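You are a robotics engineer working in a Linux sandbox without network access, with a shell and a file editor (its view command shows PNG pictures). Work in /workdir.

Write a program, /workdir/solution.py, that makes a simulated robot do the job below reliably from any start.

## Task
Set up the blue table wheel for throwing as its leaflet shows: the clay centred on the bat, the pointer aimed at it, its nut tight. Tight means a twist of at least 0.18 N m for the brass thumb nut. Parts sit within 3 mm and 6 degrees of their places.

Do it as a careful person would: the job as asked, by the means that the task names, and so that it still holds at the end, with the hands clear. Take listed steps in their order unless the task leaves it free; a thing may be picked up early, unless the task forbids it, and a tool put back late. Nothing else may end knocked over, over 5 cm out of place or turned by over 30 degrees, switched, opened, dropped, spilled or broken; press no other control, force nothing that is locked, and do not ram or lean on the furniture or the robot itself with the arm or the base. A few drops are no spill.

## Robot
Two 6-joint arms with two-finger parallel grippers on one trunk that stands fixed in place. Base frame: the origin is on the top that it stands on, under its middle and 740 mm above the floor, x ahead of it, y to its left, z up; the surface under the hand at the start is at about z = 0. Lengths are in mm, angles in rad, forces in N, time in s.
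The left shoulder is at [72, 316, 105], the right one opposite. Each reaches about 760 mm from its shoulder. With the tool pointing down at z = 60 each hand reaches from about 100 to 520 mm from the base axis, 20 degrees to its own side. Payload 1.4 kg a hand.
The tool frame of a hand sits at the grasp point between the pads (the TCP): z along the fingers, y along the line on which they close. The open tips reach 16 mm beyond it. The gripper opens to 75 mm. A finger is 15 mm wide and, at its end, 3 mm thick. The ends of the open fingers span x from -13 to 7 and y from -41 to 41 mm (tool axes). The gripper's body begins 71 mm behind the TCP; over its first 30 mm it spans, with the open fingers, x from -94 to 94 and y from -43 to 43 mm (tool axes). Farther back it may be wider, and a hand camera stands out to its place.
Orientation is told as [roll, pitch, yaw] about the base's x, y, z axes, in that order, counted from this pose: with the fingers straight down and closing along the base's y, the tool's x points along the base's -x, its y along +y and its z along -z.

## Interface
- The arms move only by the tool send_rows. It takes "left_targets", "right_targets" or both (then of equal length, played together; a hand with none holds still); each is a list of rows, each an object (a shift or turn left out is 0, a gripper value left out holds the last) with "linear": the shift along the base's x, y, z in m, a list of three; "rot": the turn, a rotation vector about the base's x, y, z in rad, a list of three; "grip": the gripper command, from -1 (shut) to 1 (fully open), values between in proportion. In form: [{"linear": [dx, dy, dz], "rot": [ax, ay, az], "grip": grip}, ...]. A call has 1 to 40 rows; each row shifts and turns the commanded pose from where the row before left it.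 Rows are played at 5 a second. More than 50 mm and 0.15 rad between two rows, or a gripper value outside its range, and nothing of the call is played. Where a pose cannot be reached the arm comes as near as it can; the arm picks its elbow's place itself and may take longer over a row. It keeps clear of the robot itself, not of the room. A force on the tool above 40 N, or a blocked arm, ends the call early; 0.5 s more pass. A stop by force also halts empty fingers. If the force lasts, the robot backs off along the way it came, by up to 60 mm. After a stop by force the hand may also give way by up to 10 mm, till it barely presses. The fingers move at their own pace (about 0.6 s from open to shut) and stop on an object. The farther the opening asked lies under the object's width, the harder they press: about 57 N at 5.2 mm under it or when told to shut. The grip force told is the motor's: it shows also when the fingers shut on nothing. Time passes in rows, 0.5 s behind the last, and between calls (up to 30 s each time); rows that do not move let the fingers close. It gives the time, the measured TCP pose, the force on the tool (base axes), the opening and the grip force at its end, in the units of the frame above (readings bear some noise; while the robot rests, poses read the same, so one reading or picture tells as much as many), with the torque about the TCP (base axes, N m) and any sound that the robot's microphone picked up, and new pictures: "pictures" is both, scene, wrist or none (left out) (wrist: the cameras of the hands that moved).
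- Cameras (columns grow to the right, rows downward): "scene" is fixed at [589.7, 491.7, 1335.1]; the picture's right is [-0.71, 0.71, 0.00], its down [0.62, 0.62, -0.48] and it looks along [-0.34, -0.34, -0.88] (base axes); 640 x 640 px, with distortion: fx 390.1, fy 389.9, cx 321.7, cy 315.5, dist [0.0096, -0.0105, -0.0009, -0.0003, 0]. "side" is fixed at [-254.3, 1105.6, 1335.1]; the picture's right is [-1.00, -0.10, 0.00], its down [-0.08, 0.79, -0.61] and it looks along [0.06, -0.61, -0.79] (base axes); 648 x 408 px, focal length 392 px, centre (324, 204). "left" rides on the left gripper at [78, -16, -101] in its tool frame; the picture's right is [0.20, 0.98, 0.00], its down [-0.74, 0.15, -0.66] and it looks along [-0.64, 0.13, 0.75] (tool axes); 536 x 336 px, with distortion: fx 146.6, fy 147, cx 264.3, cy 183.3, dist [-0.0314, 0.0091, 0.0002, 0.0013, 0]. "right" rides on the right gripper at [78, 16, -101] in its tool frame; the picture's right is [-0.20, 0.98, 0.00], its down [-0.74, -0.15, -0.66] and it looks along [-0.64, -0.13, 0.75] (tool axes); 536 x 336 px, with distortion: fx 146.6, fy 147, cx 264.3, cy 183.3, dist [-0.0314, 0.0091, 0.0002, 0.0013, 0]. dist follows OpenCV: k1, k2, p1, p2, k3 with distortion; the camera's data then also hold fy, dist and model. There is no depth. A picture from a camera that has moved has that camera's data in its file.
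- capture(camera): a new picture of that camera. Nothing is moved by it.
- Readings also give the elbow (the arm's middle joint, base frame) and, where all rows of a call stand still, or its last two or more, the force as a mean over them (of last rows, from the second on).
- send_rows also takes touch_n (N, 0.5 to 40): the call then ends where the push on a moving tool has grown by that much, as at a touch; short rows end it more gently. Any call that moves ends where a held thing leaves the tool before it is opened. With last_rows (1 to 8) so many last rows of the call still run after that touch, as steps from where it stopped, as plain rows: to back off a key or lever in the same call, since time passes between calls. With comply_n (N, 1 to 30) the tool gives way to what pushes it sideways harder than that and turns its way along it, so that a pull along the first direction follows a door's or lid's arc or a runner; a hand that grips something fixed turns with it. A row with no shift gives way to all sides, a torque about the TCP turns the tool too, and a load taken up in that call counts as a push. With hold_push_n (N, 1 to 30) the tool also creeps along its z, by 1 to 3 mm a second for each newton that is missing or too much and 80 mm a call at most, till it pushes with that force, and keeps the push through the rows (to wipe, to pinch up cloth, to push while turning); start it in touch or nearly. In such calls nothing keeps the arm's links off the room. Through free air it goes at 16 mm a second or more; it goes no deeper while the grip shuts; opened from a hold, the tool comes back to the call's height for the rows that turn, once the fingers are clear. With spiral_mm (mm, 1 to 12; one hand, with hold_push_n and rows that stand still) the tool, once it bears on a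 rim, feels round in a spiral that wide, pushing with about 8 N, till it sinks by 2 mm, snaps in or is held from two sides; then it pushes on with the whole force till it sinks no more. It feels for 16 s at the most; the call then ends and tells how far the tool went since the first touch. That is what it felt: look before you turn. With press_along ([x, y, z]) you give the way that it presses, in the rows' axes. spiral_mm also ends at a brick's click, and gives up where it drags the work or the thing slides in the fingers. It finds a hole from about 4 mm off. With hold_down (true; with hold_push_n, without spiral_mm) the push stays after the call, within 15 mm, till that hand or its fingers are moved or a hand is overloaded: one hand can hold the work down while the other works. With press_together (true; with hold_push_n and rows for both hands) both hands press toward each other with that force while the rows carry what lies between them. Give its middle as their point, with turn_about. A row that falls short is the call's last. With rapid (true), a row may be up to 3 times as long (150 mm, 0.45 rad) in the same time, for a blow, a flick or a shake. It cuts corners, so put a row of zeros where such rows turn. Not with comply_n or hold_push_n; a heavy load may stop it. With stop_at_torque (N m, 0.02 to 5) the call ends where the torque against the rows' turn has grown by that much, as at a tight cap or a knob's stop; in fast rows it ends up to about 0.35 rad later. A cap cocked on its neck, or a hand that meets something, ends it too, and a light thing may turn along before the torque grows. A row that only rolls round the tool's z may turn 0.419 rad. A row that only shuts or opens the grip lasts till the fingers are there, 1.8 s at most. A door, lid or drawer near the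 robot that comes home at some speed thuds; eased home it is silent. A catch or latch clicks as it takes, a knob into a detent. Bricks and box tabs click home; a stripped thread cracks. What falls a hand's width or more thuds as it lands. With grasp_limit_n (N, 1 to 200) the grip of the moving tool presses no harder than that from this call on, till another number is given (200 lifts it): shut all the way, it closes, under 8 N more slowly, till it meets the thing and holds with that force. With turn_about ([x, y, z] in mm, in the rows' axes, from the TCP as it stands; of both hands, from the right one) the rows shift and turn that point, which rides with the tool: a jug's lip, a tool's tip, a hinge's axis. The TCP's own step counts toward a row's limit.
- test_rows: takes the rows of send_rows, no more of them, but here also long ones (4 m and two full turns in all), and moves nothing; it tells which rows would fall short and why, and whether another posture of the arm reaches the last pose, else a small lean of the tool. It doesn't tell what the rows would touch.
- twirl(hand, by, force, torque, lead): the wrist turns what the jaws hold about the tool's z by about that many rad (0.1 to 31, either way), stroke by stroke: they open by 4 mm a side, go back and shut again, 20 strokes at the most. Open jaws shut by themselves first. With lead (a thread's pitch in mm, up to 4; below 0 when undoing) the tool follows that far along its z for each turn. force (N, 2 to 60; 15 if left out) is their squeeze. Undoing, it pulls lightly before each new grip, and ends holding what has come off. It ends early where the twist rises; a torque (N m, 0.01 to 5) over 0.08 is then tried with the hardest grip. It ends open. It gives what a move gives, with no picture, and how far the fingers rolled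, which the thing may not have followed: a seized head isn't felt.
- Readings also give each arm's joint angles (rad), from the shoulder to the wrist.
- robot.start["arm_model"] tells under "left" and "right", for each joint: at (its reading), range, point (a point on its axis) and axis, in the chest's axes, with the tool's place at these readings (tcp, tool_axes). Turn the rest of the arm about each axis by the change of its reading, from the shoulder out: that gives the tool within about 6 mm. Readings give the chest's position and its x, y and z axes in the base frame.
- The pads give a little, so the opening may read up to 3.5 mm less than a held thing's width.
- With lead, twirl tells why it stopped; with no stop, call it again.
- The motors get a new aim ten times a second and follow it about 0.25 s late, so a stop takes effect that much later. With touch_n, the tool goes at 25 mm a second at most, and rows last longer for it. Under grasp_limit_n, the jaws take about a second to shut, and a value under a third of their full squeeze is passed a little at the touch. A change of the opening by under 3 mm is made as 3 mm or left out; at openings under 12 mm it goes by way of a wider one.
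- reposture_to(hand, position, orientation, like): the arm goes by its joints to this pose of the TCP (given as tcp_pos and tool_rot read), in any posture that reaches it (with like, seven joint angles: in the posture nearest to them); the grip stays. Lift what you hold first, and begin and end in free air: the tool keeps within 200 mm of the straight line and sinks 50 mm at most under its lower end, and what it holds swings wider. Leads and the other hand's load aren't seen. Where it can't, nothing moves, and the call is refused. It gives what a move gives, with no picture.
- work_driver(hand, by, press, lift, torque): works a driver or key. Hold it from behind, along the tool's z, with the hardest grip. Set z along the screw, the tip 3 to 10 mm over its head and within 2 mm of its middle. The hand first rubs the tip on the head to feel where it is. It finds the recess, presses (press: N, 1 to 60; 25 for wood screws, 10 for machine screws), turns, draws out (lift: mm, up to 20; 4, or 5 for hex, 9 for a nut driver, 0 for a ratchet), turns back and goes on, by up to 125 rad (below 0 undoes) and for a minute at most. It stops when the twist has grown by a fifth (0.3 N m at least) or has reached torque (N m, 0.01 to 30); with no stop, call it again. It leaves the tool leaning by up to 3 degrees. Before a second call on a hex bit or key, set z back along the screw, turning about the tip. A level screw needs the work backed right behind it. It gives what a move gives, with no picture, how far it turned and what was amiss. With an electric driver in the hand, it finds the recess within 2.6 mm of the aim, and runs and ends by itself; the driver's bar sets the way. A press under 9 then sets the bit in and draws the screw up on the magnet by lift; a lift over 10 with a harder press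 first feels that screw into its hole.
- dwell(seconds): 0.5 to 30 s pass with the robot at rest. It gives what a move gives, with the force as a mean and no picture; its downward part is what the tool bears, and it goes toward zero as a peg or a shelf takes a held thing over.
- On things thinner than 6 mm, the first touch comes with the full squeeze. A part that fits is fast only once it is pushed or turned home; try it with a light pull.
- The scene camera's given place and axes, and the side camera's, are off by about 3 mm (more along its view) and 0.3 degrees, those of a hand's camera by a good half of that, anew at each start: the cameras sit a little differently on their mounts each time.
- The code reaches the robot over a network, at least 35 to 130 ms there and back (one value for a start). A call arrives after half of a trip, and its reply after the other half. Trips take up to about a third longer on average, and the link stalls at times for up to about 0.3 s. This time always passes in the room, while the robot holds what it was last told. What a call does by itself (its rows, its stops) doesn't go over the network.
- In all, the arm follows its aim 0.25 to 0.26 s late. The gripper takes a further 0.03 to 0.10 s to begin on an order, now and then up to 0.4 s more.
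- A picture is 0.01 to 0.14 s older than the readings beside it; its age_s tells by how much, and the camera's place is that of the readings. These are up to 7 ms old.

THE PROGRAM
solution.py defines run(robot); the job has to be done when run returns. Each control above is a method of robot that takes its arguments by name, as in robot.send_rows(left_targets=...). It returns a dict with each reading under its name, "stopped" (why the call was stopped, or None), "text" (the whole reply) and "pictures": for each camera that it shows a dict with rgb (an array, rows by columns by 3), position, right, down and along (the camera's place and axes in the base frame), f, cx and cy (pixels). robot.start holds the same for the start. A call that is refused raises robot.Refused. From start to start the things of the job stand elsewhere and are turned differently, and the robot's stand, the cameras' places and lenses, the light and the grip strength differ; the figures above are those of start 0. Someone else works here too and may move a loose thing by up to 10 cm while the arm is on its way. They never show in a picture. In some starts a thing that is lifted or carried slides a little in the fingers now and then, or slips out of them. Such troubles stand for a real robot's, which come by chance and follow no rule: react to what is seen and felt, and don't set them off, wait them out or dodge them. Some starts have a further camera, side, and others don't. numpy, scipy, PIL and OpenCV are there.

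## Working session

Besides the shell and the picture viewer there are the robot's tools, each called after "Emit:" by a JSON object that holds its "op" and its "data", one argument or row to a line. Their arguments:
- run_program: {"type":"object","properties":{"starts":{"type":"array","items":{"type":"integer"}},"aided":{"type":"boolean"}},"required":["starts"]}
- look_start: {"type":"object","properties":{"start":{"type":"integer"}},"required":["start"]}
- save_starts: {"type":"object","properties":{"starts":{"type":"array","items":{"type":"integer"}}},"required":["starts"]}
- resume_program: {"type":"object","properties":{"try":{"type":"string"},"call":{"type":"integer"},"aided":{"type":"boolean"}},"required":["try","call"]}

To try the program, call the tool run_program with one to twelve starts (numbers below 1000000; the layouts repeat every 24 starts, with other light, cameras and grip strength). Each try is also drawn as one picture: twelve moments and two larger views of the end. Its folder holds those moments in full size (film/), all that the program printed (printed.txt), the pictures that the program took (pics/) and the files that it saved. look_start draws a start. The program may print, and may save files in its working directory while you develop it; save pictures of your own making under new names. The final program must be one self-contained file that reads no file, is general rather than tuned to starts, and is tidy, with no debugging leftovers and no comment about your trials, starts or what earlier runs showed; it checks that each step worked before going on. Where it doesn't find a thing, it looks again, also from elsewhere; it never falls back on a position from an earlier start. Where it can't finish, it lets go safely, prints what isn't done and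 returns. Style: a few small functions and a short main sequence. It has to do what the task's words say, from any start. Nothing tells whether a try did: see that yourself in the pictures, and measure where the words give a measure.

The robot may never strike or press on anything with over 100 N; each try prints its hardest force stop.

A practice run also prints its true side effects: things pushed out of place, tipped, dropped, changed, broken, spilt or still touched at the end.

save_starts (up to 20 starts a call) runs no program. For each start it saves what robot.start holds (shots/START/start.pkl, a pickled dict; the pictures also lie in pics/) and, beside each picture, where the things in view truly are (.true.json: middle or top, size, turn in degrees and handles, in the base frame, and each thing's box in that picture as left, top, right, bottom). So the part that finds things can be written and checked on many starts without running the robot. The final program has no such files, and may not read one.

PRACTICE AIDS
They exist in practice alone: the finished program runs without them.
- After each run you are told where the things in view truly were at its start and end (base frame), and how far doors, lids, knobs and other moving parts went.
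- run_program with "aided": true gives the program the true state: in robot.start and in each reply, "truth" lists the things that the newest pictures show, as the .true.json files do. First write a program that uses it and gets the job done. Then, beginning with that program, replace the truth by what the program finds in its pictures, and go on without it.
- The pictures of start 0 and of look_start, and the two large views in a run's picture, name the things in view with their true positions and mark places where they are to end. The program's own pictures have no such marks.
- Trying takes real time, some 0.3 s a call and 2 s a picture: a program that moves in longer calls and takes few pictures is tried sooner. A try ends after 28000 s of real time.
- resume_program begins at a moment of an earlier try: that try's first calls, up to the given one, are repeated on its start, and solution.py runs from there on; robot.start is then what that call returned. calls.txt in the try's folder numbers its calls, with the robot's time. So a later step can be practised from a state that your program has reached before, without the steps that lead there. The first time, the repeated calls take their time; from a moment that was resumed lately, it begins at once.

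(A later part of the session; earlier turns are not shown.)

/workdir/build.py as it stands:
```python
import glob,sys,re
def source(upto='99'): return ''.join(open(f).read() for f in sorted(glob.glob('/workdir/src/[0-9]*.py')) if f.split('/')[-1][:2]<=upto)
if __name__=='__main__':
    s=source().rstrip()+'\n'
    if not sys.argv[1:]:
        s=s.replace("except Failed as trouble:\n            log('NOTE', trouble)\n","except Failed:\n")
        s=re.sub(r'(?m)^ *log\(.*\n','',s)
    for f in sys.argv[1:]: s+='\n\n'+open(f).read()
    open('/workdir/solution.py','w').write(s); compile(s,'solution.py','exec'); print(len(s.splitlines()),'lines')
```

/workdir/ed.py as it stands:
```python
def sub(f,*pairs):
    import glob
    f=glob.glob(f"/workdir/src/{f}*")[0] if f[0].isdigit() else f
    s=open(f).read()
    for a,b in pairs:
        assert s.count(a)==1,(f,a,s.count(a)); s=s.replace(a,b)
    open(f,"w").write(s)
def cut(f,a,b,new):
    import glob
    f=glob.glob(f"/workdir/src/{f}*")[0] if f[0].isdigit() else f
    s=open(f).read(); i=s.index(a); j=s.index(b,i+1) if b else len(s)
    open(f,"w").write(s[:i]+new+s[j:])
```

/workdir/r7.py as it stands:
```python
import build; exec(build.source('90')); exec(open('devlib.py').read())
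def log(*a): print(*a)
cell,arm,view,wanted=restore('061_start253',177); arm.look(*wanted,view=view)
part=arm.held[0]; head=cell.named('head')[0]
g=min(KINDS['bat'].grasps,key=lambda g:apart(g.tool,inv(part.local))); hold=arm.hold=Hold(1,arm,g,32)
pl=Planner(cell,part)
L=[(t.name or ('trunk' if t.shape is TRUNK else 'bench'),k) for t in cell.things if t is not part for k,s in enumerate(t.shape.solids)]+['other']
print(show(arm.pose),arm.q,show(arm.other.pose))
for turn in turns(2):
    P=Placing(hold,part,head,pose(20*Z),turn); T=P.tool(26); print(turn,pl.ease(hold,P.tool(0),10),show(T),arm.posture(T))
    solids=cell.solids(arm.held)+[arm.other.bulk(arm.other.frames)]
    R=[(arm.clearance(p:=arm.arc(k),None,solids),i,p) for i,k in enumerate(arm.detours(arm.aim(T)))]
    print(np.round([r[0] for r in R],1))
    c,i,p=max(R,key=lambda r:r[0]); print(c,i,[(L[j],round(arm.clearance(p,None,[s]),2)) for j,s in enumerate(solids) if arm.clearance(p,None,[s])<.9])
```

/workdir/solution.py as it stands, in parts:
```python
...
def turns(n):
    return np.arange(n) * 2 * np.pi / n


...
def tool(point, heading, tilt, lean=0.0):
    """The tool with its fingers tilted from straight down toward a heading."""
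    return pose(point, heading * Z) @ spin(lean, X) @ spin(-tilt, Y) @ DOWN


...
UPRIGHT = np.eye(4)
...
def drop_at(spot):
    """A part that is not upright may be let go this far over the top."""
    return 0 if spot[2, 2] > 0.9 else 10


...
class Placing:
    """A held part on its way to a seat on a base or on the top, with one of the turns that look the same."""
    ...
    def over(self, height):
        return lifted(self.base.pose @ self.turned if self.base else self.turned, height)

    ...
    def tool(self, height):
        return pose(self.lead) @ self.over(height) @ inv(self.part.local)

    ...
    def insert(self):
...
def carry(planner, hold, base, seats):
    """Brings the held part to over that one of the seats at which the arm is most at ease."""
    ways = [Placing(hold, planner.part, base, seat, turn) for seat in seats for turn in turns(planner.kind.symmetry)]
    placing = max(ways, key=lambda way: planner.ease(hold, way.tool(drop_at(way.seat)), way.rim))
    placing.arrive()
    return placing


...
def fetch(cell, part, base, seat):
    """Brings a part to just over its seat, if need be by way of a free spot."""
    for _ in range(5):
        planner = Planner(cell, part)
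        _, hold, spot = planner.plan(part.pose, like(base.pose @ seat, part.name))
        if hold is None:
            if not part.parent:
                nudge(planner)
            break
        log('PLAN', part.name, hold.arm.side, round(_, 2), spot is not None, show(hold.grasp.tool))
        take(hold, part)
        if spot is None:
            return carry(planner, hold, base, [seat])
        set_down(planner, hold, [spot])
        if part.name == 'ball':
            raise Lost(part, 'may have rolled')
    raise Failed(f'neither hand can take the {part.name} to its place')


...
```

```bash
cd /workdir; grep -n -B6 -A3 "NOTE no clear" runs/062_start264/log.txt | cut -c1-170; grep -n "PLAN" runs/062_start264/log.txt | cut -c1-100;  grep -n "PLAN ball" runs/062_start25[89]/log.txt runs/062_start263/log.txt | cut -c1-140; grep -h "route" runs/062*/log.txt | awk '$2<0.5{print $2}' | sort -n | tr '\n' ' '
```

```text
236-159 t283.1 l n1 {'touch_n': 10} at [417.2   4.5  45.9] want [-0.6  0.1 -0.8] lag [-0.2  0.3 -1.1] F [ 0.1 -1.3  0.1] M [-0.01, -0.02, -0.02] w 32.8 0.0  
237-   look160 l [-0.5 -0.5 -0.3 -0.   0.  -0.1] BAT:0.82 whee:0.91 rest:0.41 rack:0.96 post:0.99 ball:0.95 nut:1.00
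238-161 t285.4 l n1 {'grasp_limit_n': 200} at [416.5   3.6  45.1] want [0. 0. 0.] lag [-0.2 -0.5 -0.5] F [ 2.1 -1.2  2.1] M [-0.06, 0.01, 0.0] w 17.3 57.1  
239-162 t286.6 l n3  at [415.2   4.9  58.9] want [ 0.2  0.2 16.6] lag [-1.3  1.3 -2.2] F [-2.   1.  -3.1] M [-0.02, 0.05, -0.02] w 17.3 56.9  
240-163 t287.4 l n1  at [416.    4.4  76.2] want [-0.   0.3 15. ] lag [ 0.8 -0.4  2.3] F [-2.4  1.5 -2.4] M [0.04, 0.09, 0.01] w 17.3 57.3  
241-   look164 l [ 0.6  0.   0.9 -0.1 -0.1 -0. ] BAT*:0.87([-2.5 -0.2  0.2]1.5) whee:0.82 rest:0.60 rack:0.88 ball:0.88 nut:0.56
242:NOTE no clear way for the left arm
243-   route 1.0 202.0
244-165 t307.9 l n38  at [305.8 446.2  31.1] want [-109.2  439.8  -47. ] lag [-2.3 -1.4 -0.6] F [ 2.   0.9 -1.3] M [0.02, 0.11, 0.02] w 16.9 57.4  
245-   look166 l [-0.5 -0.3 -0.2 -0.1  0.2  0.2] BAT*:0.80 whee:0.65 poin:0.88
56:PLAN pan left 0.9 False [ 17.2 117.9  34.9  13.5 169.6 -17. ]
89:PLAN pan left 0.64 False [-79.2  89.2  35.3 -54.2 138.1   0.7]
123:PLAN head left 0.55 False [  0.    3.2  25.5 116.4 116.4 -20.5]
158:PLAN pin left 0.83 False [  0.    3.6  19.4 110.4 110.4 -29.6]
192:PLAN pin left 0.75 False [ -4.7   2.7  18.8  36.4 136.  -13.3]
227:PLAN bat left 0.44 False [  69.5   -2.6   18.8 -119.3  119.3   15.7]
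291:PLAN bat left 0.39 False [  69.5   -2.6   18.8 -119.3  119.3   15.7]
330:PLAN ball left 0.96 False [  1.6   2.8  28.5 145.6  84.  -25.7]
392:PLAN post right 0.8 False [ -5.    0.   70.7   0.  130.    0. ]
460:PLAN pointer left 0.48 True [ -5.8   0.   19.3   0.  140.    0. ]
498:PLAN pointer left 0.88 False [   5.4   -0.    19.7 -171.7    0.    54.1]
539:PLAN nut left 0.87 False [ -2.8   4.9  20.8  71.6 124.  -26.1]
runs/062_start258/log.txt:273:PLAN ball right 0.26 True [ -1.7   0.   27.    0.  180.    0. ]
runs/062_start258/log.txt:366:PLAN ball left 0.96 False [  1.6   2.8  28.5 145.6  84.  -25.7]
runs/062_start259/log.txt:268:PLAN ball right 0.07 True [ -1.5   0.9  27.   46.6 173.9  -0. ]
runs/062_start259/log.txt:358:PLAN ball left 0.96 False [  2.8   1.6  28.5 166.5  44.6 -29.4]
runs/062_start263/log.txt:398:PLAN ball left 0.71 False [  3.1   5.4  26.7 125.   72.1 -58.3]
0.35 
```

```bash
cd /workdir; sed -i "s/restore('061_start253',177)/restore('062_start264',164)/; s/    print(np.round(\[r\[0\] for r in R\],1))/    print(np.round(sorted(r[0] for r in R)[::-15],1))/" r7.py; python r7.py
```

```text
[416.7   4.5  77.2 124.5 114.6 -16.2] [ 0.67  0.76  0.94  1.31  1.35 -0.94] [ 327.1 -424.8  241.9   34.7  154.5   -6.2]
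0.0 -0.0685617288977167 [ 448.2  226.   157.2 -123.7  115.5   16.3] (array([0.19, 0.56, 0.95, 1.7 , 1.82, 1.84]), np.float64(-0.16259921449529635))
[-3.5 -3.5 -3.5 -3.5 -3.5 -3.5 -3.5 -3.5 -3.5 -3.5]
-3.4913129552345588 50 [(('wheel', 2), np.float64(0.89)), (('wheel', 8), np.float64(-0.2)), (('head', 0), np.float64(-2.1)), (('pan', 0), np.float64(0.61)), (('pan', 0), np.float64(-0.09)), (('pan', 2), np.float64(0.59)), (('pin', 0), np.float64(0.36)), (('pin', 1), np.float64(0.71)), (('pin', 0), np.float64(-3.49)), (('pin', 1), np.float64(0.43))]
3.141592653589793 -0.23613484924965178 [309.2 225.  157.3 115.  123.1 -14.9] (array([ 0.29, -0.06,  1.74,  1.37,  1.33, -1.2 ]), np.float64(0.13899039565303584))
[1.  1.  1.  1.  1.  1.  1.  1.  0.8 0.3]
1.0 13 []
```

```bash
cd /workdir; cat > /tmp/e.py <<'EOF'
import sys; sys.path.insert(0,'/workdir')
from ed import *
sub('80',
("""    \"\"\"Brings the held part to over that one of the seats at which the arm is most at ease.\"\"\"
    ways = [Placing(hold, planner.part, base, seat, turn) for seat in seats for turn in turns(planner.kind.symmetry)]
    placing = max(ways, key=lambda way: planner.ease(hold, way.tool(drop_at(way.seat)), way.rim))
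""","""    \"\"\"Brings the held part to over the seat at which the arm is most at ease, as it holds the part or else as it meant to.\"\"\"
    def ease(way):
        tools = [way.over(drop_at(way.seat)) @ T for T in (inv(way.part.local), hold.grasp.tool)]
        return max(planner.ease(hold, tools[0], way.rim), 0), planner.ease(hold, tools[1], way.rim)
    placing = max([Placing(hold, planner.part, base, seat, turn) for seat in seats for turn in turns(planner.kind.symmetry)], key=ease)
"""),
("        if part.name == 'ball':\n            raise Lost","        if part.name == 'ball' and hold.grasp.lie is not UPRIGHT:\n            raise Lost"))
EOF
python /tmp/e.py; python build.py; python -m pyflakes solution.py 2>&1 | head; awk 'length>140' solution.py | wc -l; awk '{ if (length>m) m=length } END {print m}' solution.py; sed -n 1,110p solution.py; grep -nE "log\(|open\(|print\(|pickle|start [0-9]" solution.py
```

```text
2059 lines
python3.13: No module named pyflakes
0
137
"""Sets up the blue table wheel in the order of its leaflet.

The edges of the parts' models are matched in the hand cameras' pictures. One
Kalman filter gathers from them where each part is and how far each arm truly
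lies from its readings. Lengths are in mm, angles in rad, forces in N.
"""
import contextlib
import copy
import functools
import itertools
from typing import NamedTuple

import cv2
import numpy as np
from numpy.linalg import inv, norm
from scipy.spatial import ConvexHull
from scipy.spatial.distance import cdist
from scipy.spatial.transform import Rotation

DEG = np.pi / 180
X, Y, Z = np.eye(3)


class Failed(Exception):
    """A step did not work."""


class Lost(Failed):
    """A thing is not where it was taken to be."""

    def __init__(self, thing, how):
        super().__init__(f'the {thing.name} {how}')
        self.thing = thing


# ---------------------------------------------------------------------- poses

def pose(shift=(0, 0, 0), turn=(0, 0, 0)):
    T = np.eye(4)
    T[:3, :3] = cv2.Rodrigues(np.array(turn, float))[0]
    T[:3, 3] = shift
    return T


def step(v):
    return pose(v[:3], v[3:])


def spin(angle, axis=Z):
    return pose(turn=angle * axis)


def lifted(T, height):
    return pose(height * Z) @ T


def offset(A, B):
    """Shift and rotation vector, in the base's axes, that lead from A to B."""
    turn = Rotation.from_matrix(B[:3, :3] @ A[:3, :3].T).as_rotvec()
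    return np.r_[B[:3, 3] - A[:3, 3], turn]


def apart(A, B):
    return norm(offset(A, B) * [1, 1, 1, 80, 80, 80])


def shifted(T, v):
    """The pose that the offset v leads to."""
    return pose(T[:3, 3] + v[:3], v[3:]) @ pose(-T[:3, 3]) @ T


def between(A, B, share):
    return shifted(A, share * offset(A, B))


def place(T, points):
    return points @ T[:3, :3].T + T[:3, 3]


def adjoint(T):
    """Carries a small motion from T's own axes to those that T is given in."""
    A = np.zeros((6, 6))
    A[:3, :3] = A[3:, 3:] = T[:3, :3]
    A[:3, 3:] = np.cross(T[:3, 3], T[:3, :3].T).T
    return A


def unit(v):
    return v / (norm(v, axis=-1, keepdims=True) + 1e-9)


def turns(n):
    return np.arange(n) * 2 * np.pi / n


DOWN = spin(np.pi, Y)


def tool(point, heading, tilt, lean=0.0):
    """The tool with its fingers tilted from straight down toward a heading."""
    return pose(point, heading * Z) @ spin(lean, X) @ spin(-tilt, Y) @ DOWN


# --------------------------------------------------------------------- shapes

def lathe(profile, x=0, y=0, sides=24):
    a = np.linspace(0, 2 * np.pi, sides, endpoint=False)
    return np.array([(x + r * np.cos(t), y + r * np.sin(t), z) for r, z in profile for t in a])


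1024:    return np.log(cv2.remap(view.image, uv, None, cv2.INTER_LINEAR) + 8) @ TONES.T
1041:        likeness = LOOKS[part.name].likeness(np.log(cv2.blur(view.image, (3, 3)) + 8) @ TONES.T - top_colour(view), 1.3)
1373:                gain = np.log(len(self.takes(pose(path[-2]) @ T)[1]) + 2.2 - way[0])
2058:        print(f'Stopped: {trouble}. Not done: {", ".join(steps)}.')
```

Emit:
{"op": "run_program", "data": {
  "starts": [267,268,269,270,271,272,273,274,275,276,277,278]
}}

```text
start 267: the program ran to its end; ended at 1167 s after 591 calls; force stops 0; side effects: none; picture: runs/063_start267/film.png
truly, at the start (base frame, mm): splash pan half middle [333.0, 362.0, 20.0], turned 0.0 degrees; splash pan half middle [380.0, 499.0, 20.0], turned 0.0 degrees; aluminium head middle [285.0, -93.0, 10.0], turned -84.0 degrees; small red bat middle [498.0, -102.0, 33.0], turned -90.0 degrees; stiff clay ball middle [193.0, -249.0, 22.0], turned -77.0 degrees; bat pin middle [351.0, -238.0, 29.0], turned -82.0 degrees; bat pin middle [396.0, -232.0, 29.0], turned -82.0 degrees; gauge post middle [445.0, -225.0, 72.0], turned -82.0 degrees; gauge pointer middle [545.0, 324.0, 8.0], turned -90.0 degrees; brass thumb nut middle [587.0, -234.0, 7.0], turned -84.0 degrees; pin rack middle [401.0, -231.0, 15.0], turned -82.0 degrees; blue bar die middle [416.0, -370.0, 5.0], turned -90.0 degrees; red strap die middle [338.0, -370.0, 5.0], turned -90.0 degrees; white piston middle [495.0, -370.0, 19.0], turned -90.0 degrees; table wheel middle [380.0, 130.0, 56.0], turned -90.0 degrees; banded barrel middle [360.0, -460.0, 37.0], turned -90.0 degrees
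truly, at the end (base frame, mm): splash pan half middle [319.0, 129.0, 86.0], turned 90.0 degrees; splash pan half middle [442.0, 130.0, 86.0], turned -90.0 degrees; aluminium head middle [380.0, 130.0, 104.0], turned -89.0 degrees; small red bat middle [379.0, 130.0, 119.0], turned -90.0 degrees; stiff clay ball middle [379.0, 131.0, 145.0], turned -37.0 degrees; bat pin middle [380.0, 72.0, 113.0], turned -62.0 degrees; gauge post middle [482.0, 29.0, 134.0], turned -44.0 degrees; gauge pointer middle [450.0, 60.0, 183.0], turned -45.0 degrees; brass thumb nut middle [482.0, 29.0, 198.0], turned -95.0 degrees; banded barrel middle [360.0, -460.0, 37.0], turned -90.0 degrees; red strap die middle [338.0, -370.0, 5.0], turned -90.0 degrees; die ring middle [265.0, -460.0, 7.0], turned -90.0 degrees; yellow coil die middle [260.0, -370.0, 5.0], turned -90.0 degrees; blue bar die middle [416.0, -370.0, 5.0], turned -90.0 degrees; clay slug middle [475.0, -455.0, 24.0], turned -90.0 degrees; white piston middle [495.0, -370.0, 19.0], turned -90.0 degrees

start 268: the program ran to its end; ended at 1128 s after 638 calls; force stops 0; side effects: none; picture: runs/063_start268/film.png
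truly, at the start (base frame, mm): splash pan half middle [327.0, 449.0, 20.0], turned 1.0 degrees; splash pan half middle [378.0, 606.0, 20.0], turned 0.0 degrees; aluminium head middle [236.0, -6.0, 10.0], turned -87.0 degrees; small red bat middle [489.0, -3.0, 33.0], turned -90.0 degrees; stiff clay ball middle [165.0, -147.0, 22.0], turned -82.0 degrees; bat pin middle [339.0, -138.0, 29.0], turned -100.0 degrees; bat pin middle [384.0, -146.0, 29.0], turned -100.0 degrees; gauge post middle [433.0, -154.0, 72.0], turned -100.0 degrees; gauge pointer middle [544.0, 421.0, 8.0], turned -76.0 degrees; brass thumb nut middle [645.0, -67.0, 7.0], turned -91.0 degrees; table wheel middle [380.0, 230.0, 56.0], turned -90.0 degrees; banded barrel middle [360.0, -360.0, 37.0], turned -90.0 degrees; blue bar die middle [416.0, -270.0, 5.0], turned -90.0 degrees; red strap die middle [338.0, -270.0, 5.0], turned -90.0 degrees; clay slug middle [475.0, -355.0, 24.0], turned -90.0 degrees; white piston middle [495.0, -270.0, 19.0], turned -90.0 degrees
truly, at the end (base frame, mm): splash pan half middle [319.0, 229.0, 86.0], turned 90.0 degrees; splash pan half middle [441.0, 229.0, 86.0], turned -90.0 degrees; aluminium head middle [380.0, 230.0, 104.0], turned -90.0 degrees; small red bat middle [379.0, 229.0, 119.0], turned -90.0 degrees; stiff clay ball middle [380.0, 229.0, 145.0], turned -15.0 degrees; bat pin middle [380.0, 172.0, 113.0], turned -91.0 degrees; gauge post middle [482.0, 128.0, 134.0], turned -45.0 degrees; gauge pointer middle [451.0, 160.0, 183.0], turned -45.0 degrees; brass thumb nut middle [482.0, 128.0, 198.0], turned -152.0 degrees; banded barrel middle [360.0, -360.0, 37.0], turned -90.0 degrees; die ring middle [265.0, -360.0, 7.0], turned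 -90.0 degrees; clay slug middle [475.0, -355.0, 24.0], turned -90.0 degrees; red strap die middle [338.0, -270.0, 5.0], turned -90.0 degrees; table wheel middle [380.0, 230.0, 56.0], turned -90.0 degrees; yellow coil die middle [260.0, -270.0, 5.0], turned -90.0 degrees; blue bar die middle [416.0, -270.0, 5.0], turned -90.0 degrees

start 269: the program ran to its end; ended at 1342 s after 732 calls; force stops 0; side effects: none; picture: runs/063_start269/film.png
truly, at the start (base frame, mm): splash pan half middle [391.0, 334.0, 20.0], turned -1.0 degrees; splash pan half middle [384.0, 488.0, 20.0], turned 3.0 degrees; aluminium head middle [282.0, -92.0, 10.0], turned -94.0 degrees; small red bat middle [495.0, -101.0, 33.0], turned -86.0 degrees; stiff clay ball middle [145.0, -181.0, 22.0], turned -106.0 degrees; bat pin middle [338.0, -233.0, 29.0], turned -95.0 degrees; bat pin middle [383.0, -237.0, 29.0], turned -95.0 degrees; gauge post middle [433.0, -241.0, 72.0], turned -95.0 degrees; gauge pointer middle [568.0, 395.0, 8.0], turned -90.0 degrees; brass thumb nut middle [646.0, -128.0, 7.0], turned -81.0 degrees; pin rack middle [388.0, -237.0, 15.0], turned -95.0 degrees; blue bar die middle [416.0, -370.0, 5.0], turned -90.0 degrees; red strap die middle [338.0, -370.0, 5.0], turned -90.0 degrees; white piston middle [495.0, -370.0, 19.0], turned -90.0 degrees; banded barrel middle [360.0, -460.0, 37.0], turned -90.0 degrees; table wheel middle [380.0, 130.0, 56.0], turned -90.0 degrees
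truly, at the end (base frame, mm): splash pan half middle [318.0, 129.0, 86.0], turned 90.0 degrees; splash pan half middle [441.0, 131.0, 86.0], turned -90.0 degrees; aluminium head middle [380.0, 130.0, 104.0], turned -90.0 degrees; small red bat middle [380.0, 130.0, 119.0], turned -89.0 degrees; stiff clay ball middle [379.0, 131.0, 145.0], turned -82.0 degrees; bat pin middle [380.0, 72.0, 113.0], turned -61.0 degrees; gauge post middle [482.0, 29.0, 134.0], turned -45.0 degrees; gauge pointer middle [450.0, 60.0, 183.0], turned -45.0 degrees; brass thumb nut middle [481.0, 29.0, 198.0], turned -109.0 degrees; banded barrel middle [360.0, -460.0, 37.0], turned -90.0 degrees; red strap die middle [338.0, -370.0, 5.0], turned -90.0 degrees; die ring middle [265.0, -460.0, 7.0], turned -90.0 degrees; yellow coil die middle [260.0, -370.0, 5.0], turned -90.0 degrees; blue bar die middle [416.0, -370.0, 5.0], turned -90.0 degrees; clay slug middle [475.0, -455.0, 24.0], turned -90.0 degrees; white piston middle [495.0, -370.0, 19.0], turned -90.0 degrees

start 270: the program ran to its end; ended at 1159 s after 621 calls; force stops 0; side effects: none; picture: runs/063_start270/film.png
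truly, at the start (base frame, mm): splash pan half middle [363.0, 348.0, 20.0], turned 1.0 degrees; splash pan half middle [365.0, 500.0, 20.0], turned 3.0 degrees; aluminium head middle [280.0, -113.0, 10.0], turned -91.0 degrees; small red bat middle [490.0, -113.0, 33.0], turned -85.0 degrees; stiff clay ball middle [235.0, -239.0, 22.0], turned -78.0 degrees; bat pin middle [352.0, -249.0, 29.0], turned -107.0 degrees; bat pin middle [395.0, -261.0, 29.0], turned -107.0 degrees; gauge post middle [443.0, -276.0, 72.0], turned -107.0 degrees; gauge pointer middle [557.0, 417.0, 8.0], turned -122.0 degrees; brass thumb nut middle [629.0, -205.0, 7.0], turned -101.0 degrees; pin rack middle [400.0, -263.0, 15.0], turned -107.0 degrees; blue bar die middle [416.0, -370.0, 5.0], turned -90.0 degrees; red strap die middle [338.0, -370.0, 5.0], turned -90.0 degrees; white piston middle [495.0, -370.0, 19.0], turned -90.0 degrees; table wheel middle [380.0, 130.0, 56.0], turned -90.0 degrees; banded barrel middle [360.0, -460.0, 37.0], turned -90.0 degrees
truly, at the end (base frame, mm): splash pan half middle [318.0, 129.0, 86.0], turned 90.0 degrees; splash pan half middle [440.0, 131.0, 86.0], turned -90.0 degrees; aluminium head middle [380.0, 130.0, 104.0], turned -91.0 degrees; small red bat middle [379.0, 130.0, 119.0], turned -90.0 degrees; stiff clay ball middle [379.0, 130.0, 145.0], turned -94.0 degrees; bat pin middle [379.0, 72.0, 113.0], turned -65.0 degrees; gauge post middle [482.0, 29.0, 134.0], turned -48.0 degrees; gauge pointer middle [450.0, 60.0, 183.0], turned -45.0 degrees; brass thumb nut middle [481.0, 29.0, 198.0], turned -105.0 degrees; banded barrel middle [360.0, -460.0, 37.0], turned -90.0 degrees; red strap die middle [338.0, -370.0, 5.0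], turned -90.0 degrees; die ring middle [265.0, -460.0, 7.0], turned -90.0 degrees; yellow coil die middle [260.0, -370.0, 5.0], turned -90.0 degrees; blue bar die middle [416.0, -370.0, 5.0], turned -90.0 degrees; clay slug middle [475.0, -455.0, 24.0], turned -90.0 degrees; pin rack middle [400.0, -263.0, 15.0], turned -107.0 degrees

start 271: the program ran to its end; ended at 1140 s after 636 calls; force stops 0; side effects: none; picture: runs/063_start271/film.png
truly, at the start (base frame, mm): splash pan half middle [389.0, 347.0, 20.0], turned -4.0 degrees; splash pan half middle [341.0, 501.0, 20.0], turned 2.0 degrees; aluminium head middle [246.0, -104.0, 10.0], turned -97.0 degrees; small red bat middle [492.0, -110.0, 33.0], turned -94.0 degrees; stiff clay ball middle [253.0, -280.0, 22.0], turned -117.0 degrees; bat pin middle [357.0, -248.0, 29.0], turned -118.0 degrees; bat pin middle [397.0, -269.0, 29.0], turned -118.0 degrees; gauge post middle [441.0, -293.0, 72.0], turned -118.0 degrees; gauge pointer middle [547.0, 415.0, 8.0], turned -94.0 degrees; brass thumb nut middle [557.0, -244.0, 7.0], turned -121.0 degrees; pin rack middle [402.0, -272.0, 15.0], turned -118.0 degrees; blue bar die middle [416.0, -370.0, 5.0], turned -90.0 degrees; red strap die middle [338.0, -370.0, 5.0], turned -90.0 degrees; white piston middle [495.0, -370.0, 19.0], turned -90.0 degrees; banded barrel middle [360.0, -460.0, 37.0], turned -90.0 degrees; table wheel middle [380.0, 130.0, 56.0], turned -90.0 degrees
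truly, at the end (base frame, mm): splash pan half middle [319.0, 129.0, 86.0], turned 90.0 degrees; splash pan half middle [442.0, 130.0, 86.0], turned -90.0 degrees; aluminium head middle [380.0, 130.0, 104.0], turned -90.0 degrees; small red bat middle [379.0, 130.0, 119.0], turned -90.0 degrees; stiff clay ball middle [378.0, 131.0, 145.0], turned -117.0 degrees; bat pin middle [380.0, 73.0, 113.0], turned -72.0 degrees; gauge post middle [481.0, 29.0, 134.0], turned -47.0 degrees; gauge pointer middle [449.0, 60.0, 183.0], turned -45.0 degrees; brass thumb nut middle [481.0, 29.0, 198.0], turned -100.0 degrees; banded barrel middle [360.0, -460.0, 37.0], turned -90.0 degrees; red strap die middle [338.0, -370.0, 5.0], turned -90.0 degrees; die ring middle [265.0, -460.0, 7.0], turned -90.0 degrees; yellow coil die middle [260.0, -370.0, 5.0], turned -90.0 degrees; blue bar die middle [416.0, -370.0, 5.0], turned -90.0 degrees; clay slug middle [475.0, -455.0, 24.0], turned -90.0 degrees; pin rack middle [401.0, -273.0, 15.0], turned -117.0 degrees

start 272: the program ran to its end; ended at 1278 s after 695 calls; force stops 0; side effects: none; picture: runs/063_start272/film.png
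truly, at the start (base frame, mm): splash pan half middle [392.0, 347.0, 20.0], turned 1.0 degrees; splash pan half middle [380.0, 499.0, 20.0], turned 0.0 degrees; aluminium head middle [293.0, -98.0, 10.0], turned -80.0 degrees; small red bat middle [495.0, -104.0, 33.0], turned -90.0 degrees; stiff clay ball middle [205.0, -241.0, 22.0], turned -107.0 degrees; bat pin middle [370.0, -266.0, 29.0], turned -98.0 degrees; bat pin middle [414.0, -272.0, 29.0], turned -98.0 degrees; gauge post middle [464.0, -279.0, 72.0], turned -98.0 degrees; gauge pointer middle [555.0, 346.0, 8.0], turned -95.0 degrees; brass thumb nut middle [537.0, -260.0, 7.0], turned -62.0 degrees; pin rack middle [419.0, -272.0, 15.0], turned -98.0 degrees; blue bar die middle [416.0, -370.0, 5.0], turned -90.0 degrees; red strap die middle [338.0, -370.0, 5.0], turned -90.0 degrees; white piston middle [495.0, -370.0, 19.0], turned -90.0 degrees; banded barrel middle [360.0, -460.0, 37.0], turned -90.0 degrees; table wheel middle [380.0, 130.0, 56.0], turned -90.0 degrees
truly, at the end (base frame, mm): splash pan half middle [319.0, 129.0, 86.0], turned 90.0 degrees; splash pan half middle [440.0, 130.0, 86.0], turned -90.0 degrees; aluminium head middle [380.0, 130.0, 104.0], turned -90.0 degrees; small red bat middle [381.0, 132.0, 119.0], turned -90.0 degrees; stiff clay ball middle [381.0, 130.0, 145.0], turned -148.0 degrees; bat pin middle [380.0, 73.0, 113.0], turned -62.0 degrees; gauge post middle [482.0, 28.0, 134.0], turned -47.0 degrees; gauge pointer middle [450.0, 60.0, 183.0], turned -45.0 degrees; brass thumb nut middle [481.0, 29.0, 198.0], turned -41.0 degrees; banded barrel middle [360.0, -460.0, 37.0], turned -90.0 degrees; red strap die middle [338.0, -370.0, 5.0], turned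 -90.0 degrees; die ring middle [265.0, -460.0, 7.0], turned -90.0 degrees; yellow coil die middle [260.0, -370.0, 5.0], turned -90.0 degrees; blue bar die middle [416.0, -370.0, 5.0], turned -90.0 degrees; clay slug middle [475.0, -455.0, 24.0], turned -90.0 degrees; pin rack middle [419.0, -272.0, 15.0], turned -98.0 degrees

start 273: the program ran to its end; ended at 1146 s after 638 calls; force stops 0; side effects: none; picture: runs/063_start273/film.png
truly, at the start (base frame, mm): splash pan half middle [334.0, 455.0, 20.0], turned 0.0 degrees; splash pan half middle [380.0, 599.0, 20.0], turned 0.0 degrees; aluminium head middle [290.0, -19.0, 10.0], turned -89.0 degrees; small red bat middle [488.0, 1.0, 33.0], turned -95.0 degrees; stiff clay ball middle [186.0, -160.0, 22.0], turned -78.0 degrees; bat pin middle [351.0, -148.0, 29.0], turned -97.0 degrees; bat pin middle [396.0, -154.0, 29.0], turned -97.0 degrees; gauge post middle [445.0, -160.0, 72.0], turned -97.0 degrees; gauge pointer middle [522.0, 447.0, 8.0], turned -85.0 degrees; brass thumb nut middle [630.0, -73.0, 7.0], turned -93.0 degrees; banded barrel middle [360.0, -360.0, 37.0], turned -90.0 degrees; blue bar die middle [416.0, -270.0, 5.0], turned -90.0 degrees; red strap die middle [338.0, -270.0, 5.0], turned -90.0 degrees; clay slug middle [475.0, -355.0, 24.0], turned -90.0 degrees; white piston middle [495.0, -270.0, 19.0], turned -90.0 degrees; pin rack middle [400.0, -154.0, 15.0], turned -97.0 degrees
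truly, at the end (base frame, mm): splash pan half middle [318.0, 230.0, 86.0], turned 90.0 degrees; splash pan half middle [440.0, 231.0, 86.0], turned -90.0 degrees; aluminium head middle [380.0, 230.0, 104.0], turned -90.0 degrees; small red bat middle [380.0, 229.0, 119.0], turned -90.0 degrees; stiff clay ball middle [379.0, 229.0, 145.0], turned 1.0 degrees; bat pin middle [380.0, 172.0, 113.0], turned -90.0 degrees; gauge post middle [482.0, 128.0, 134.0], turned -43.0 degrees; gauge pointer middle [450.0, 160.0, 183.0], turned -45.0 degrees; brass thumb nut middle [482.0, 128.0, 198.0], turned -165.0 degrees; banded barrel middle [360.0, -360.0, 37.0], turned -90.0 degrees; die ring middle [265.0, -360.0, 7.0], turned -90.0 degrees; clay slug middle [475.0, -355.0, 24.0], turned -90.0 degrees; red strap die middle [338.0, -270.0, 5.0], turned -90.0 degrees; table wheel middle [380.0, 230.0, 56.0], turned -90.0 degrees; yellow coil die middle [260.0, -270.0, 5.0], turned -90.0 degrees; blue bar die middle [416.0, -270.0, 5.0], turned -90.0 degrees

start 274: the program ran to its end; ended at 1040 s after 578 calls; force stops 0; side effects: none; picture: runs/063_start274/film.png
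truly, at the start (base frame, mm): splash pan half middle [311.0, 441.0, 20.0], turned 4.0 degrees; splash pan half middle [343.0, 593.0, 20.0], turned 3.0 degrees; aluminium head middle [261.0, 6.0, 10.0], turned -90.0 degrees; small red bat middle [486.0, 9.0, 33.0], turned -90.0 degrees; stiff clay ball middle [232.0, -165.0, 22.0], turned -87.0 degrees; bat pin middle [356.0, -148.0, 29.0], turned -103.0 degrees; bat pin middle [400.0, -158.0, 29.0], turned -103.0 degrees; gauge post middle [448.0, -169.0, 72.0], turned -103.0 degrees; gauge pointer middle [487.0, 434.0, 8.0], turned -68.0 degrees; brass thumb nut middle [526.0, -176.0, 7.0], turned -117.0 degrees; banded barrel middle [360.0, -360.0, 37.0], turned -90.0 degrees; blue bar die middle [416.0, -270.0, 5.0], turned -90.0 degrees; red strap die middle [338.0, -270.0, 5.0], turned -90.0 degrees; clay slug middle [475.0, -355.0, 24.0], turned -90.0 degrees; white piston middle [495.0, -270.0, 19.0], turned -90.0 degrees; pin rack middle [405.0, -159.0, 15.0], turned -103.0 degrees
truly, at the end (base frame, mm): splash pan half middle [319.0, 229.0, 86.0], turned 90.0 degrees; splash pan half middle [441.0, 231.0, 86.0], turned -90.0 degrees; aluminium head middle [380.0, 230.0, 104.0], turned -90.0 degrees; small red bat middle [380.0, 229.0, 119.0], turned -90.0 degrees; stiff clay ball middle [379.0, 230.0, 145.0], turned -20.0 degrees; bat pin middle [380.0, 171.0, 113.0], turned -91.0 degrees; gauge post middle [482.0, 128.0, 134.0], turned -47.0 degrees; gauge pointer middle [450.0, 160.0, 183.0], turned -44.0 degrees; brass thumb nut middle [481.0, 129.0, 198.0], turned -88.0 degrees; banded barrel middle [360.0, -360.0, 37.0], turned -90.0 degrees; die ring middle [265.0, -360.0, 7.0], turned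 -90.0 degrees; clay slug middle [475.0, -355.0, 24.0], turned -90.0 degrees; red strap die middle [338.0, -270.0, 5.0], turned -90.0 degrees; table wheel middle [380.0, 230.0, 56.0], turned -90.0 degrees; yellow coil die middle [260.0, -270.0, 5.0], turned -90.0 degrees; blue bar die middle [416.0, -270.0, 5.0], turned -90.0 degrees

start 275: the program ran to its end; ended at 1213 s after 629 calls; force stops 0; side effects: none; picture: runs/063_start275/film.png
truly, at the start (base frame, mm): splash pan half middle [332.0, 439.0, 20.0], turned 2.0 degrees; splash pan half middle [370.0, 592.0, 20.0], turned -5.0 degrees; aluminium head middle [317.0, -14.0, 10.0], turned -89.0 degrees; small red bat middle [494.0, 3.0, 33.0], turned -90.0 degrees; stiff clay ball middle [274.0, -164.0, 22.0], turned -65.0 degrees; bat pin middle [353.0, -145.0, 29.0], turned -99.0 degrees; bat pin middle [398.0, -152.0, 29.0], turned -99.0 degrees; gauge post middle [447.0, -160.0, 72.0], turned -99.0 degrees; gauge pointer middle [509.0, 434.0, 8.0], turned -113.0 degrees; brass thumb nut middle [575.0, -156.0, 7.0], turned -67.0 degrees; banded barrel middle [360.0, -360.0, 37.0], turned -90.0 degrees; blue bar die middle [416.0, -270.0, 5.0], turned -90.0 degrees; red strap die middle [338.0, -270.0, 5.0], turned -90.0 degrees; clay slug middle [475.0, -355.0, 24.0], turned -90.0 degrees; white piston middle [495.0, -270.0, 19.0], turned -90.0 degrees; pin rack middle [403.0, -153.0, 15.0], turned -99.0 degrees
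truly, at the end (base frame, mm): splash pan half middle [319.0, 230.0, 86.0], turned 90.0 degrees; splash pan half middle [441.0, 230.0, 86.0], turned -90.0 degrees; aluminium head middle [380.0, 230.0, 104.0], turned -90.0 degrees; small red bat middle [381.0, 229.0, 119.0], turned -90.0 degrees; stiff clay ball middle [380.0, 229.0, 145.0], turned -5.0 degrees; bat pin middle [381.0, 171.0, 113.0], turned -92.0 degrees; gauge post middle [482.0, 128.0, 134.0], turned -43.0 degrees; gauge pointer middle [450.0, 159.0, 183.0], turned -45.0 degrees; brass thumb nut middle [482.0, 128.0, 198.0], turned -127.0 degrees; banded barrel middle [360.0, -360.0, 37.0], turned -90.0 degrees; die ring middle [265.0, -360.0, 7.0], turned -90.0 degrees; clay slug middle [475.0, -355.0, 24.0], turned -90.0 degrees; red strap die middle [338.0, -270.0, 5.0], turned -90.0 degrees; table wheel middle [380.0, 230.0, 56.0], turned -90.0 degrees; yellow coil die middle [260.0, -270.0, 5.0], turned -90.0 degrees; blue bar die middle [416.0, -270.0, 5.0], turned -90.0 degrees

start 276: the program ran to its end; ended at 1154 s after 652 calls; force stops 0; side effects: none; picture: runs/063_start276/film.png
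truly, at the start (base frame, mm): splash pan half middle [388.0, 450.0, 20.0], turned 0.0 degrees; splash pan half middle [380.0, 599.0, 20.0], turned 0.0 degrees; aluminium head middle [274.0, -15.0, 10.0], turned -87.0 degrees; small red bat middle [492.0, 1.0, 33.0], turned -86.0 degrees; stiff clay ball middle [219.0, -159.0, 22.0], turned -86.0 degrees; bat pin middle [340.0, -153.0, 29.0], turned -106.0 degrees; bat pin middle [383.0, -165.0, 29.0], turned -106.0 degrees; gauge post middle [431.0, -179.0, 72.0], turned -106.0 degrees; gauge pointer middle [550.0, 421.0, 8.0], turned -84.0 degrees; brass thumb nut middle [660.0, -112.0, 7.0], turned -90.0 degrees; table wheel middle [380.0, 230.0, 56.0], turned -90.0 degrees; banded barrel middle [360.0, -360.0, 37.0], turned -90.0 degrees; blue bar die middle [416.0, -270.0, 5.0], turned -90.0 degrees; red strap die middle [338.0, -270.0, 5.0], turned -90.0 degrees; clay slug middle [475.0, -355.0, 24.0], turned -90.0 degrees; white piston middle [495.0, -270.0, 19.0], turned -90.0 degrees
truly, at the end (base frame, mm): splash pan half middle [319.0, 229.0, 86.0], turned 90.0 degrees; splash pan half middle [441.0, 231.0, 86.0], turned -90.0 degrees; aluminium head middle [380.0, 230.0, 104.0], turned -89.0 degrees; small red bat middle [381.0, 231.0, 119.0], turned -89.0 degrees; stiff clay ball middle [381.0, 230.0, 145.0], turned 5.0 degrees; bat pin middle [381.0, 172.0, 113.0], turned -90.0 degrees; gauge post middle [482.0, 129.0, 134.0], turned -44.0 degrees; gauge pointer middle [450.0, 160.0, 183.0], turned -45.0 degrees; brass thumb nut middle [481.0, 129.0, 198.0], turned -152.0 degrees; banded barrel middle [360.0, -360.0, 37.0], turned -90.0 degrees; die ring middle [265.0, -360.0, 7.0], turned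 -90.0 degrees; clay slug middle [475.0, -355.0, 24.0], turned -90.0 degrees; red strap die middle [338.0, -270.0, 5.0], turned -90.0 degrees; table wheel middle [380.0, 230.0, 56.0], turned -90.0 degrees; yellow coil die middle [260.0, -270.0, 5.0], turned -90.0 degrees; blue bar die middle [416.0, -270.0, 5.0], turned -90.0 degrees

start 277: the program ran to its end; ended at 1228 s after 697 calls; force stops 0; side effects: none; picture: runs/063_start277/film.png
truly, at the start (base frame, mm): splash pan half middle [384.0, 354.0, 20.0], turned 4.0 degrees; splash pan half middle [380.0, 499.0, 20.0], turned 0.0 degrees; aluminium head middle [263.0, -112.0, 10.0], turned -90.0 degrees; small red bat middle [498.0, -102.0, 33.0], turned -90.0 degrees; stiff clay ball middle [250.0, -258.0, 22.0], turned -80.0 degrees; bat pin middle [347.0, -280.0, 29.0], turned -66.0 degrees; bat pin middle [388.0, -262.0, 29.0], turned -66.0 degrees; gauge post middle [433.0, -241.0, 72.0], turned -66.0 degrees; gauge pointer middle [556.0, 266.0, 8.0], turned -99.0 degrees; brass thumb nut middle [636.0, -198.0, 7.0], turned -65.0 degrees; pin rack middle [392.0, -260.0, 15.0], turned -66.0 degrees; blue bar die middle [416.0, -370.0, 5.0], turned -90.0 degrees; red strap die middle [338.0, -370.0, 5.0], turned -90.0 degrees; white piston middle [495.0, -370.0, 19.0], turned -90.0 degrees; banded barrel middle [360.0, -460.0, 37.0], turned -90.0 degrees; table wheel middle [380.0, 130.0, 56.0], turned -90.0 degrees
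truly, at the end (base frame, mm): splash pan half middle [319.0, 129.0, 86.0], turned 90.0 degrees; splash pan half middle [442.0, 131.0, 86.0], turned -90.0 degrees; aluminium head middle [380.0, 130.0, 104.0], turned -91.0 degrees; small red bat middle [381.0, 130.0, 119.0], turned -90.0 degrees; stiff clay ball middle [380.0, 130.0, 145.0], turned -89.0 degrees; bat pin middle [380.0, 72.0, 113.0], turned -61.0 degrees; gauge post middle [482.0, 28.0, 134.0], turned -40.0 degrees; gauge pointer middle [451.0, 60.0, 183.0], turned -46.0 degrees; brass thumb nut middle [482.0, 28.0, 198.0], turned -38.0 degrees; banded barrel middle [360.0, -460.0, 37.0], turned -90.0 degrees; red strap die middle [338.0, -370.0, 5.0], turned -90.0 degrees; die ring middle [265.0, -460.0, 7.0], turned -90.0 degrees; yellow coil die middle [260.0, -370.0, 5.0], turned -90.0 degrees; blue bar die middle [416.0, -370.0, 5.0], turned -90.0 degrees; clay slug middle [475.0, -455.0, 24.0], turned -90.0 degrees; pin rack middle [392.0, -260.0, 15.0], turned -66.0 degrees

start 278: the program ran to its end; ended at 1110 s after 634 calls; force stops 0; side effects: none; picture: runs/063_start278/film.png
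truly, at the start (base frame, mm): splash pan half middle [364.0, 445.0, 20.0], turned 2.0 degrees; splash pan half middle [385.0, 599.0, 20.0], turned 4.0 degrees; aluminium head middle [271.0, -5.0, 10.0], turned -98.0 degrees; small red bat middle [498.0, -2.0, 33.0], turned -90.0 degrees; stiff clay ball middle [209.0, -157.0, 22.0], turned -73.0 degrees; bat pin middle [356.0, -168.0, 29.0], turned -89.0 degrees; bat pin middle [401.0, -168.0, 29.0], turned -89.0 degrees; gauge post middle [451.0, -167.0, 72.0], turned -89.0 degrees; gauge pointer middle [568.0, 514.0, 8.0], turned -115.0 degrees; brass thumb nut middle [629.0, -79.0, 7.0], turned -58.0 degrees; banded barrel middle [360.0, -360.0, 37.0], turned -90.0 degrees; blue bar die middle [416.0, -270.0, 5.0], turned -90.0 degrees; red strap die middle [338.0, -270.0, 5.0], turned -90.0 degrees; clay slug middle [475.0, -355.0, 24.0], turned -90.0 degrees; white piston middle [495.0, -270.0, 19.0], turned -90.0 degrees; pin rack middle [406.0, -168.0, 15.0], turned -89.0 degrees
truly, at the end (base frame, mm): splash pan half middle [319.0, 230.0, 86.0], turned 90.0 degrees; splash pan half middle [440.0, 231.0, 86.0], turned -90.0 degrees; aluminium head middle [380.0, 230.0, 104.0], turned -89.0 degrees; small red bat middle [381.0, 230.0, 119.0], turned -89.0 degrees; stiff clay ball middle [381.0, 230.0, 145.0], turned 35.0 degrees; bat pin middle [381.0, 172.0, 113.0], turned -91.0 degrees; gauge post middle [482.0, 129.0, 134.0], turned -45.0 degrees; gauge pointer middle [450.0, 161.0, 183.0], turned -45.0 degrees; brass thumb nut middle [481.0, 129.0, 198.0], turned -114.0 degrees; banded barrel middle [360.0, -360.0, 37.0], turned -90.0 degrees; die ring middle [265.0, -360.0, 7.0], turned -90.0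 degrees; clay slug middle [475.0, -355.0, 24.0], turned -90.0 degrees; red strap die middle [338.0, -270.0, 5.0], turned -90.0 degrees; table wheel middle [380.0, 230.0, 56.0], turned -90.0 degrees; yellow coil die middle [260.0, -270.0, 5.0], turned -90.0 degrees; blue bar die middle [416.0, -270.0, 5.0], turned -90.0 degrees
```

```bash
cd /workdir; cp solution.py final_v1.py; cp -r src src_v11; wc -c runs/063*/printed.txt | tail -13; ls runs/063_start277; tail -75 runs/063_start277/calls.txt | cut -c1-150
```

```text
0 runs/063_start267/printed.txt
0 runs/063_start268/printed.txt
0 runs/063_start269/printed.txt
0 runs/063_start270/printed.txt
0 runs/063_start271/printed.txt
0 runs/063_start272/printed.txt
0 runs/063_start273/printed.txt
0 runs/063_start274/printed.txt
0 runs/063_start275/printed.txt
0 runs/063_start276/printed.txt
0 runs/063_start277/printed.txt
0 runs/063_start278/printed.txt
0 total
calls.txt
film
film.png
pics
printed.txt
solution.py
623 1100.8 s send_rows
624 1102.0 s send_rows
625 1103.0 s send_rows
626 1107.0 s send_rows
627 1108.0 s send_rows
628 1112.0 s send_rows
629 1112.8 s send_rows
630 1114.0 s send_rows
631 1115.0 s send_rows
632 1118.9 s send_rows
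633 1119.9 s send_rows
634 1123.1 s send_rows
635 1124.0 s send_rows
636 1125.2 s send_rows
637 1126.2 s send_rows
638 1127.2 s send_rows
639 1128.2 s send_rows
640 1129.4 s send_rows
641 1130.2 s send_rows
642 1131.2 s send_rows
643 1132.1 s send_rows
644 1133.1 s send_rows
645 1133.9 s send_rows
646 1134.9 s send_rows
647 1135.9 s send_rows
648 1136.7 s send_rows
649 1139.5 s send_rows
650 1140.4 s send_rows
651 1145.8 s send_rows
652 1154.6 s send_rows
653 1155.4 s send_rows
654 1156.3 s send_rows
655 1161.3 s send_rows
656 1162.1 s send_rows
657 1168.3 s send_rows
658 1169.1 s send_rows
659 1170.3 s send_rows
660 1171.5 s send_rows
661 1172.8 s send_rows
662 1174.8 s send_rows
663 1175.6 s send_rows
664 1176.4 s send_rows
665 1177.3 s send_rows
666 1178.1 s send_rows
667 1181.1 s send_rows
668 1182.3 s send_rows
669 1183.3 s send_rows
670 1184.1 s send_rows
671 1185.0 s send_rows
672 1186.1 s send_rows
673 1188.3 s send_rows
674 1189.1 s send_rows
675 1189.9 s send_rows
676 1190.7 s send_rows
677 1191.5 s send_rows
678 1194.4 s send_rows
679 1195.4 s send_rows
680 1196.5 s send_rows
681 1197.3 s send_rows
682 1198.2 s send_rows
683 1199.3 s send_rows
684 1201.6 s send_rows
685 1202.4 s send_rows
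686 1203.2 s send_rows
687 1204.0 s send_rows
688 1204.9 s send_rows
689 1207.9 s send_rows
690 1208.9 s send_rows
691 1209.8 s send_rows
692 1210.5 s send_rows
693 1211.7 s send_rows
694 1213.1 s send_rows
695 1219.0 s send_rows
696 1219.8 s send_rows
697 1227.8 s send_rows
```

View /workdir/runs/063_start277/film.png

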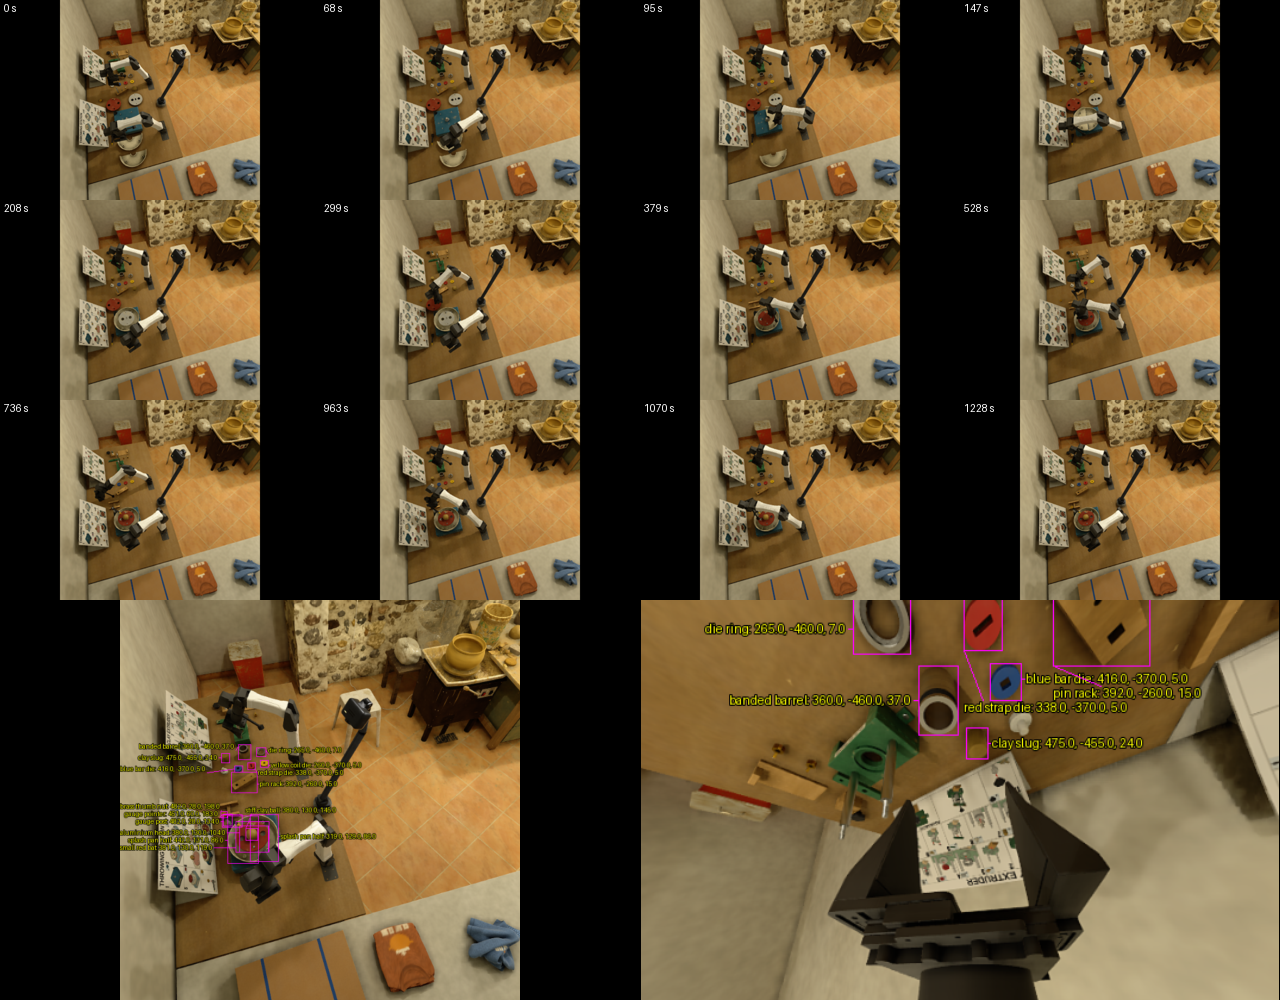

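```bash
cd /workdir; ls runs/063_start277/pics | grep png | tail -42 | tr '\n' ' '; sed -n '575,622p' runs/063_start277/calls.txt | awk '{printf "%s:%s ", $1,$2}'
```

```text
494_left.png 497_right.png 498_left.png 501_left.png 506_left.png 516_left.png 522_left.png 528_left.png 534_left.png 545_left.png 551_left.png 557_left.png 564_left.png 572_left.png 582_left.png 588_left.png 595_left.png 605_left.png 611_left.png 621_left.png 630_left.png 640_left.png 646_left.png 653_left.png 660_left.png 668_left.png 674_left.png 680_left.png 686_left.png 702_left.png 706_right.png 708_right.png 710_right.png 711_left.png 712_right.png 713_left.png 723_right.png 724_left.png 735_right.png 736_left.png 745_right.png 746_left.png 575:1010.1 576:1011.1 577:1015.2 578:1016.2 579:1020.3 580:1021.1 581:1022.5 582:1023.3 583:1024.1 584:1024.9 585:1025.8 586:1026.8 587:1030.8 588:1032.2 589:1036.3 590:1037.1 591:1038.3 592:1039.3 593:1043.4 594:1044.4 595:1048.4 596:1049.2 597:1050.4 598:1051.2 599:1052.3 600:1056.4 601:1057.4 602:1061.5 603:1062.3 604:1063.5 605:1064.5 606:1068.5 607:1069.5 608:1073.6 609:1074.4 610:1075.5 611:1076.3 612:1077.2 613:1078.2 614:1082.6 615:1083.6 616:1087.7 617:1088.5 618:1089.7 619:1090.8 620:1095.0 621:1096.0 622:1100.0 
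```

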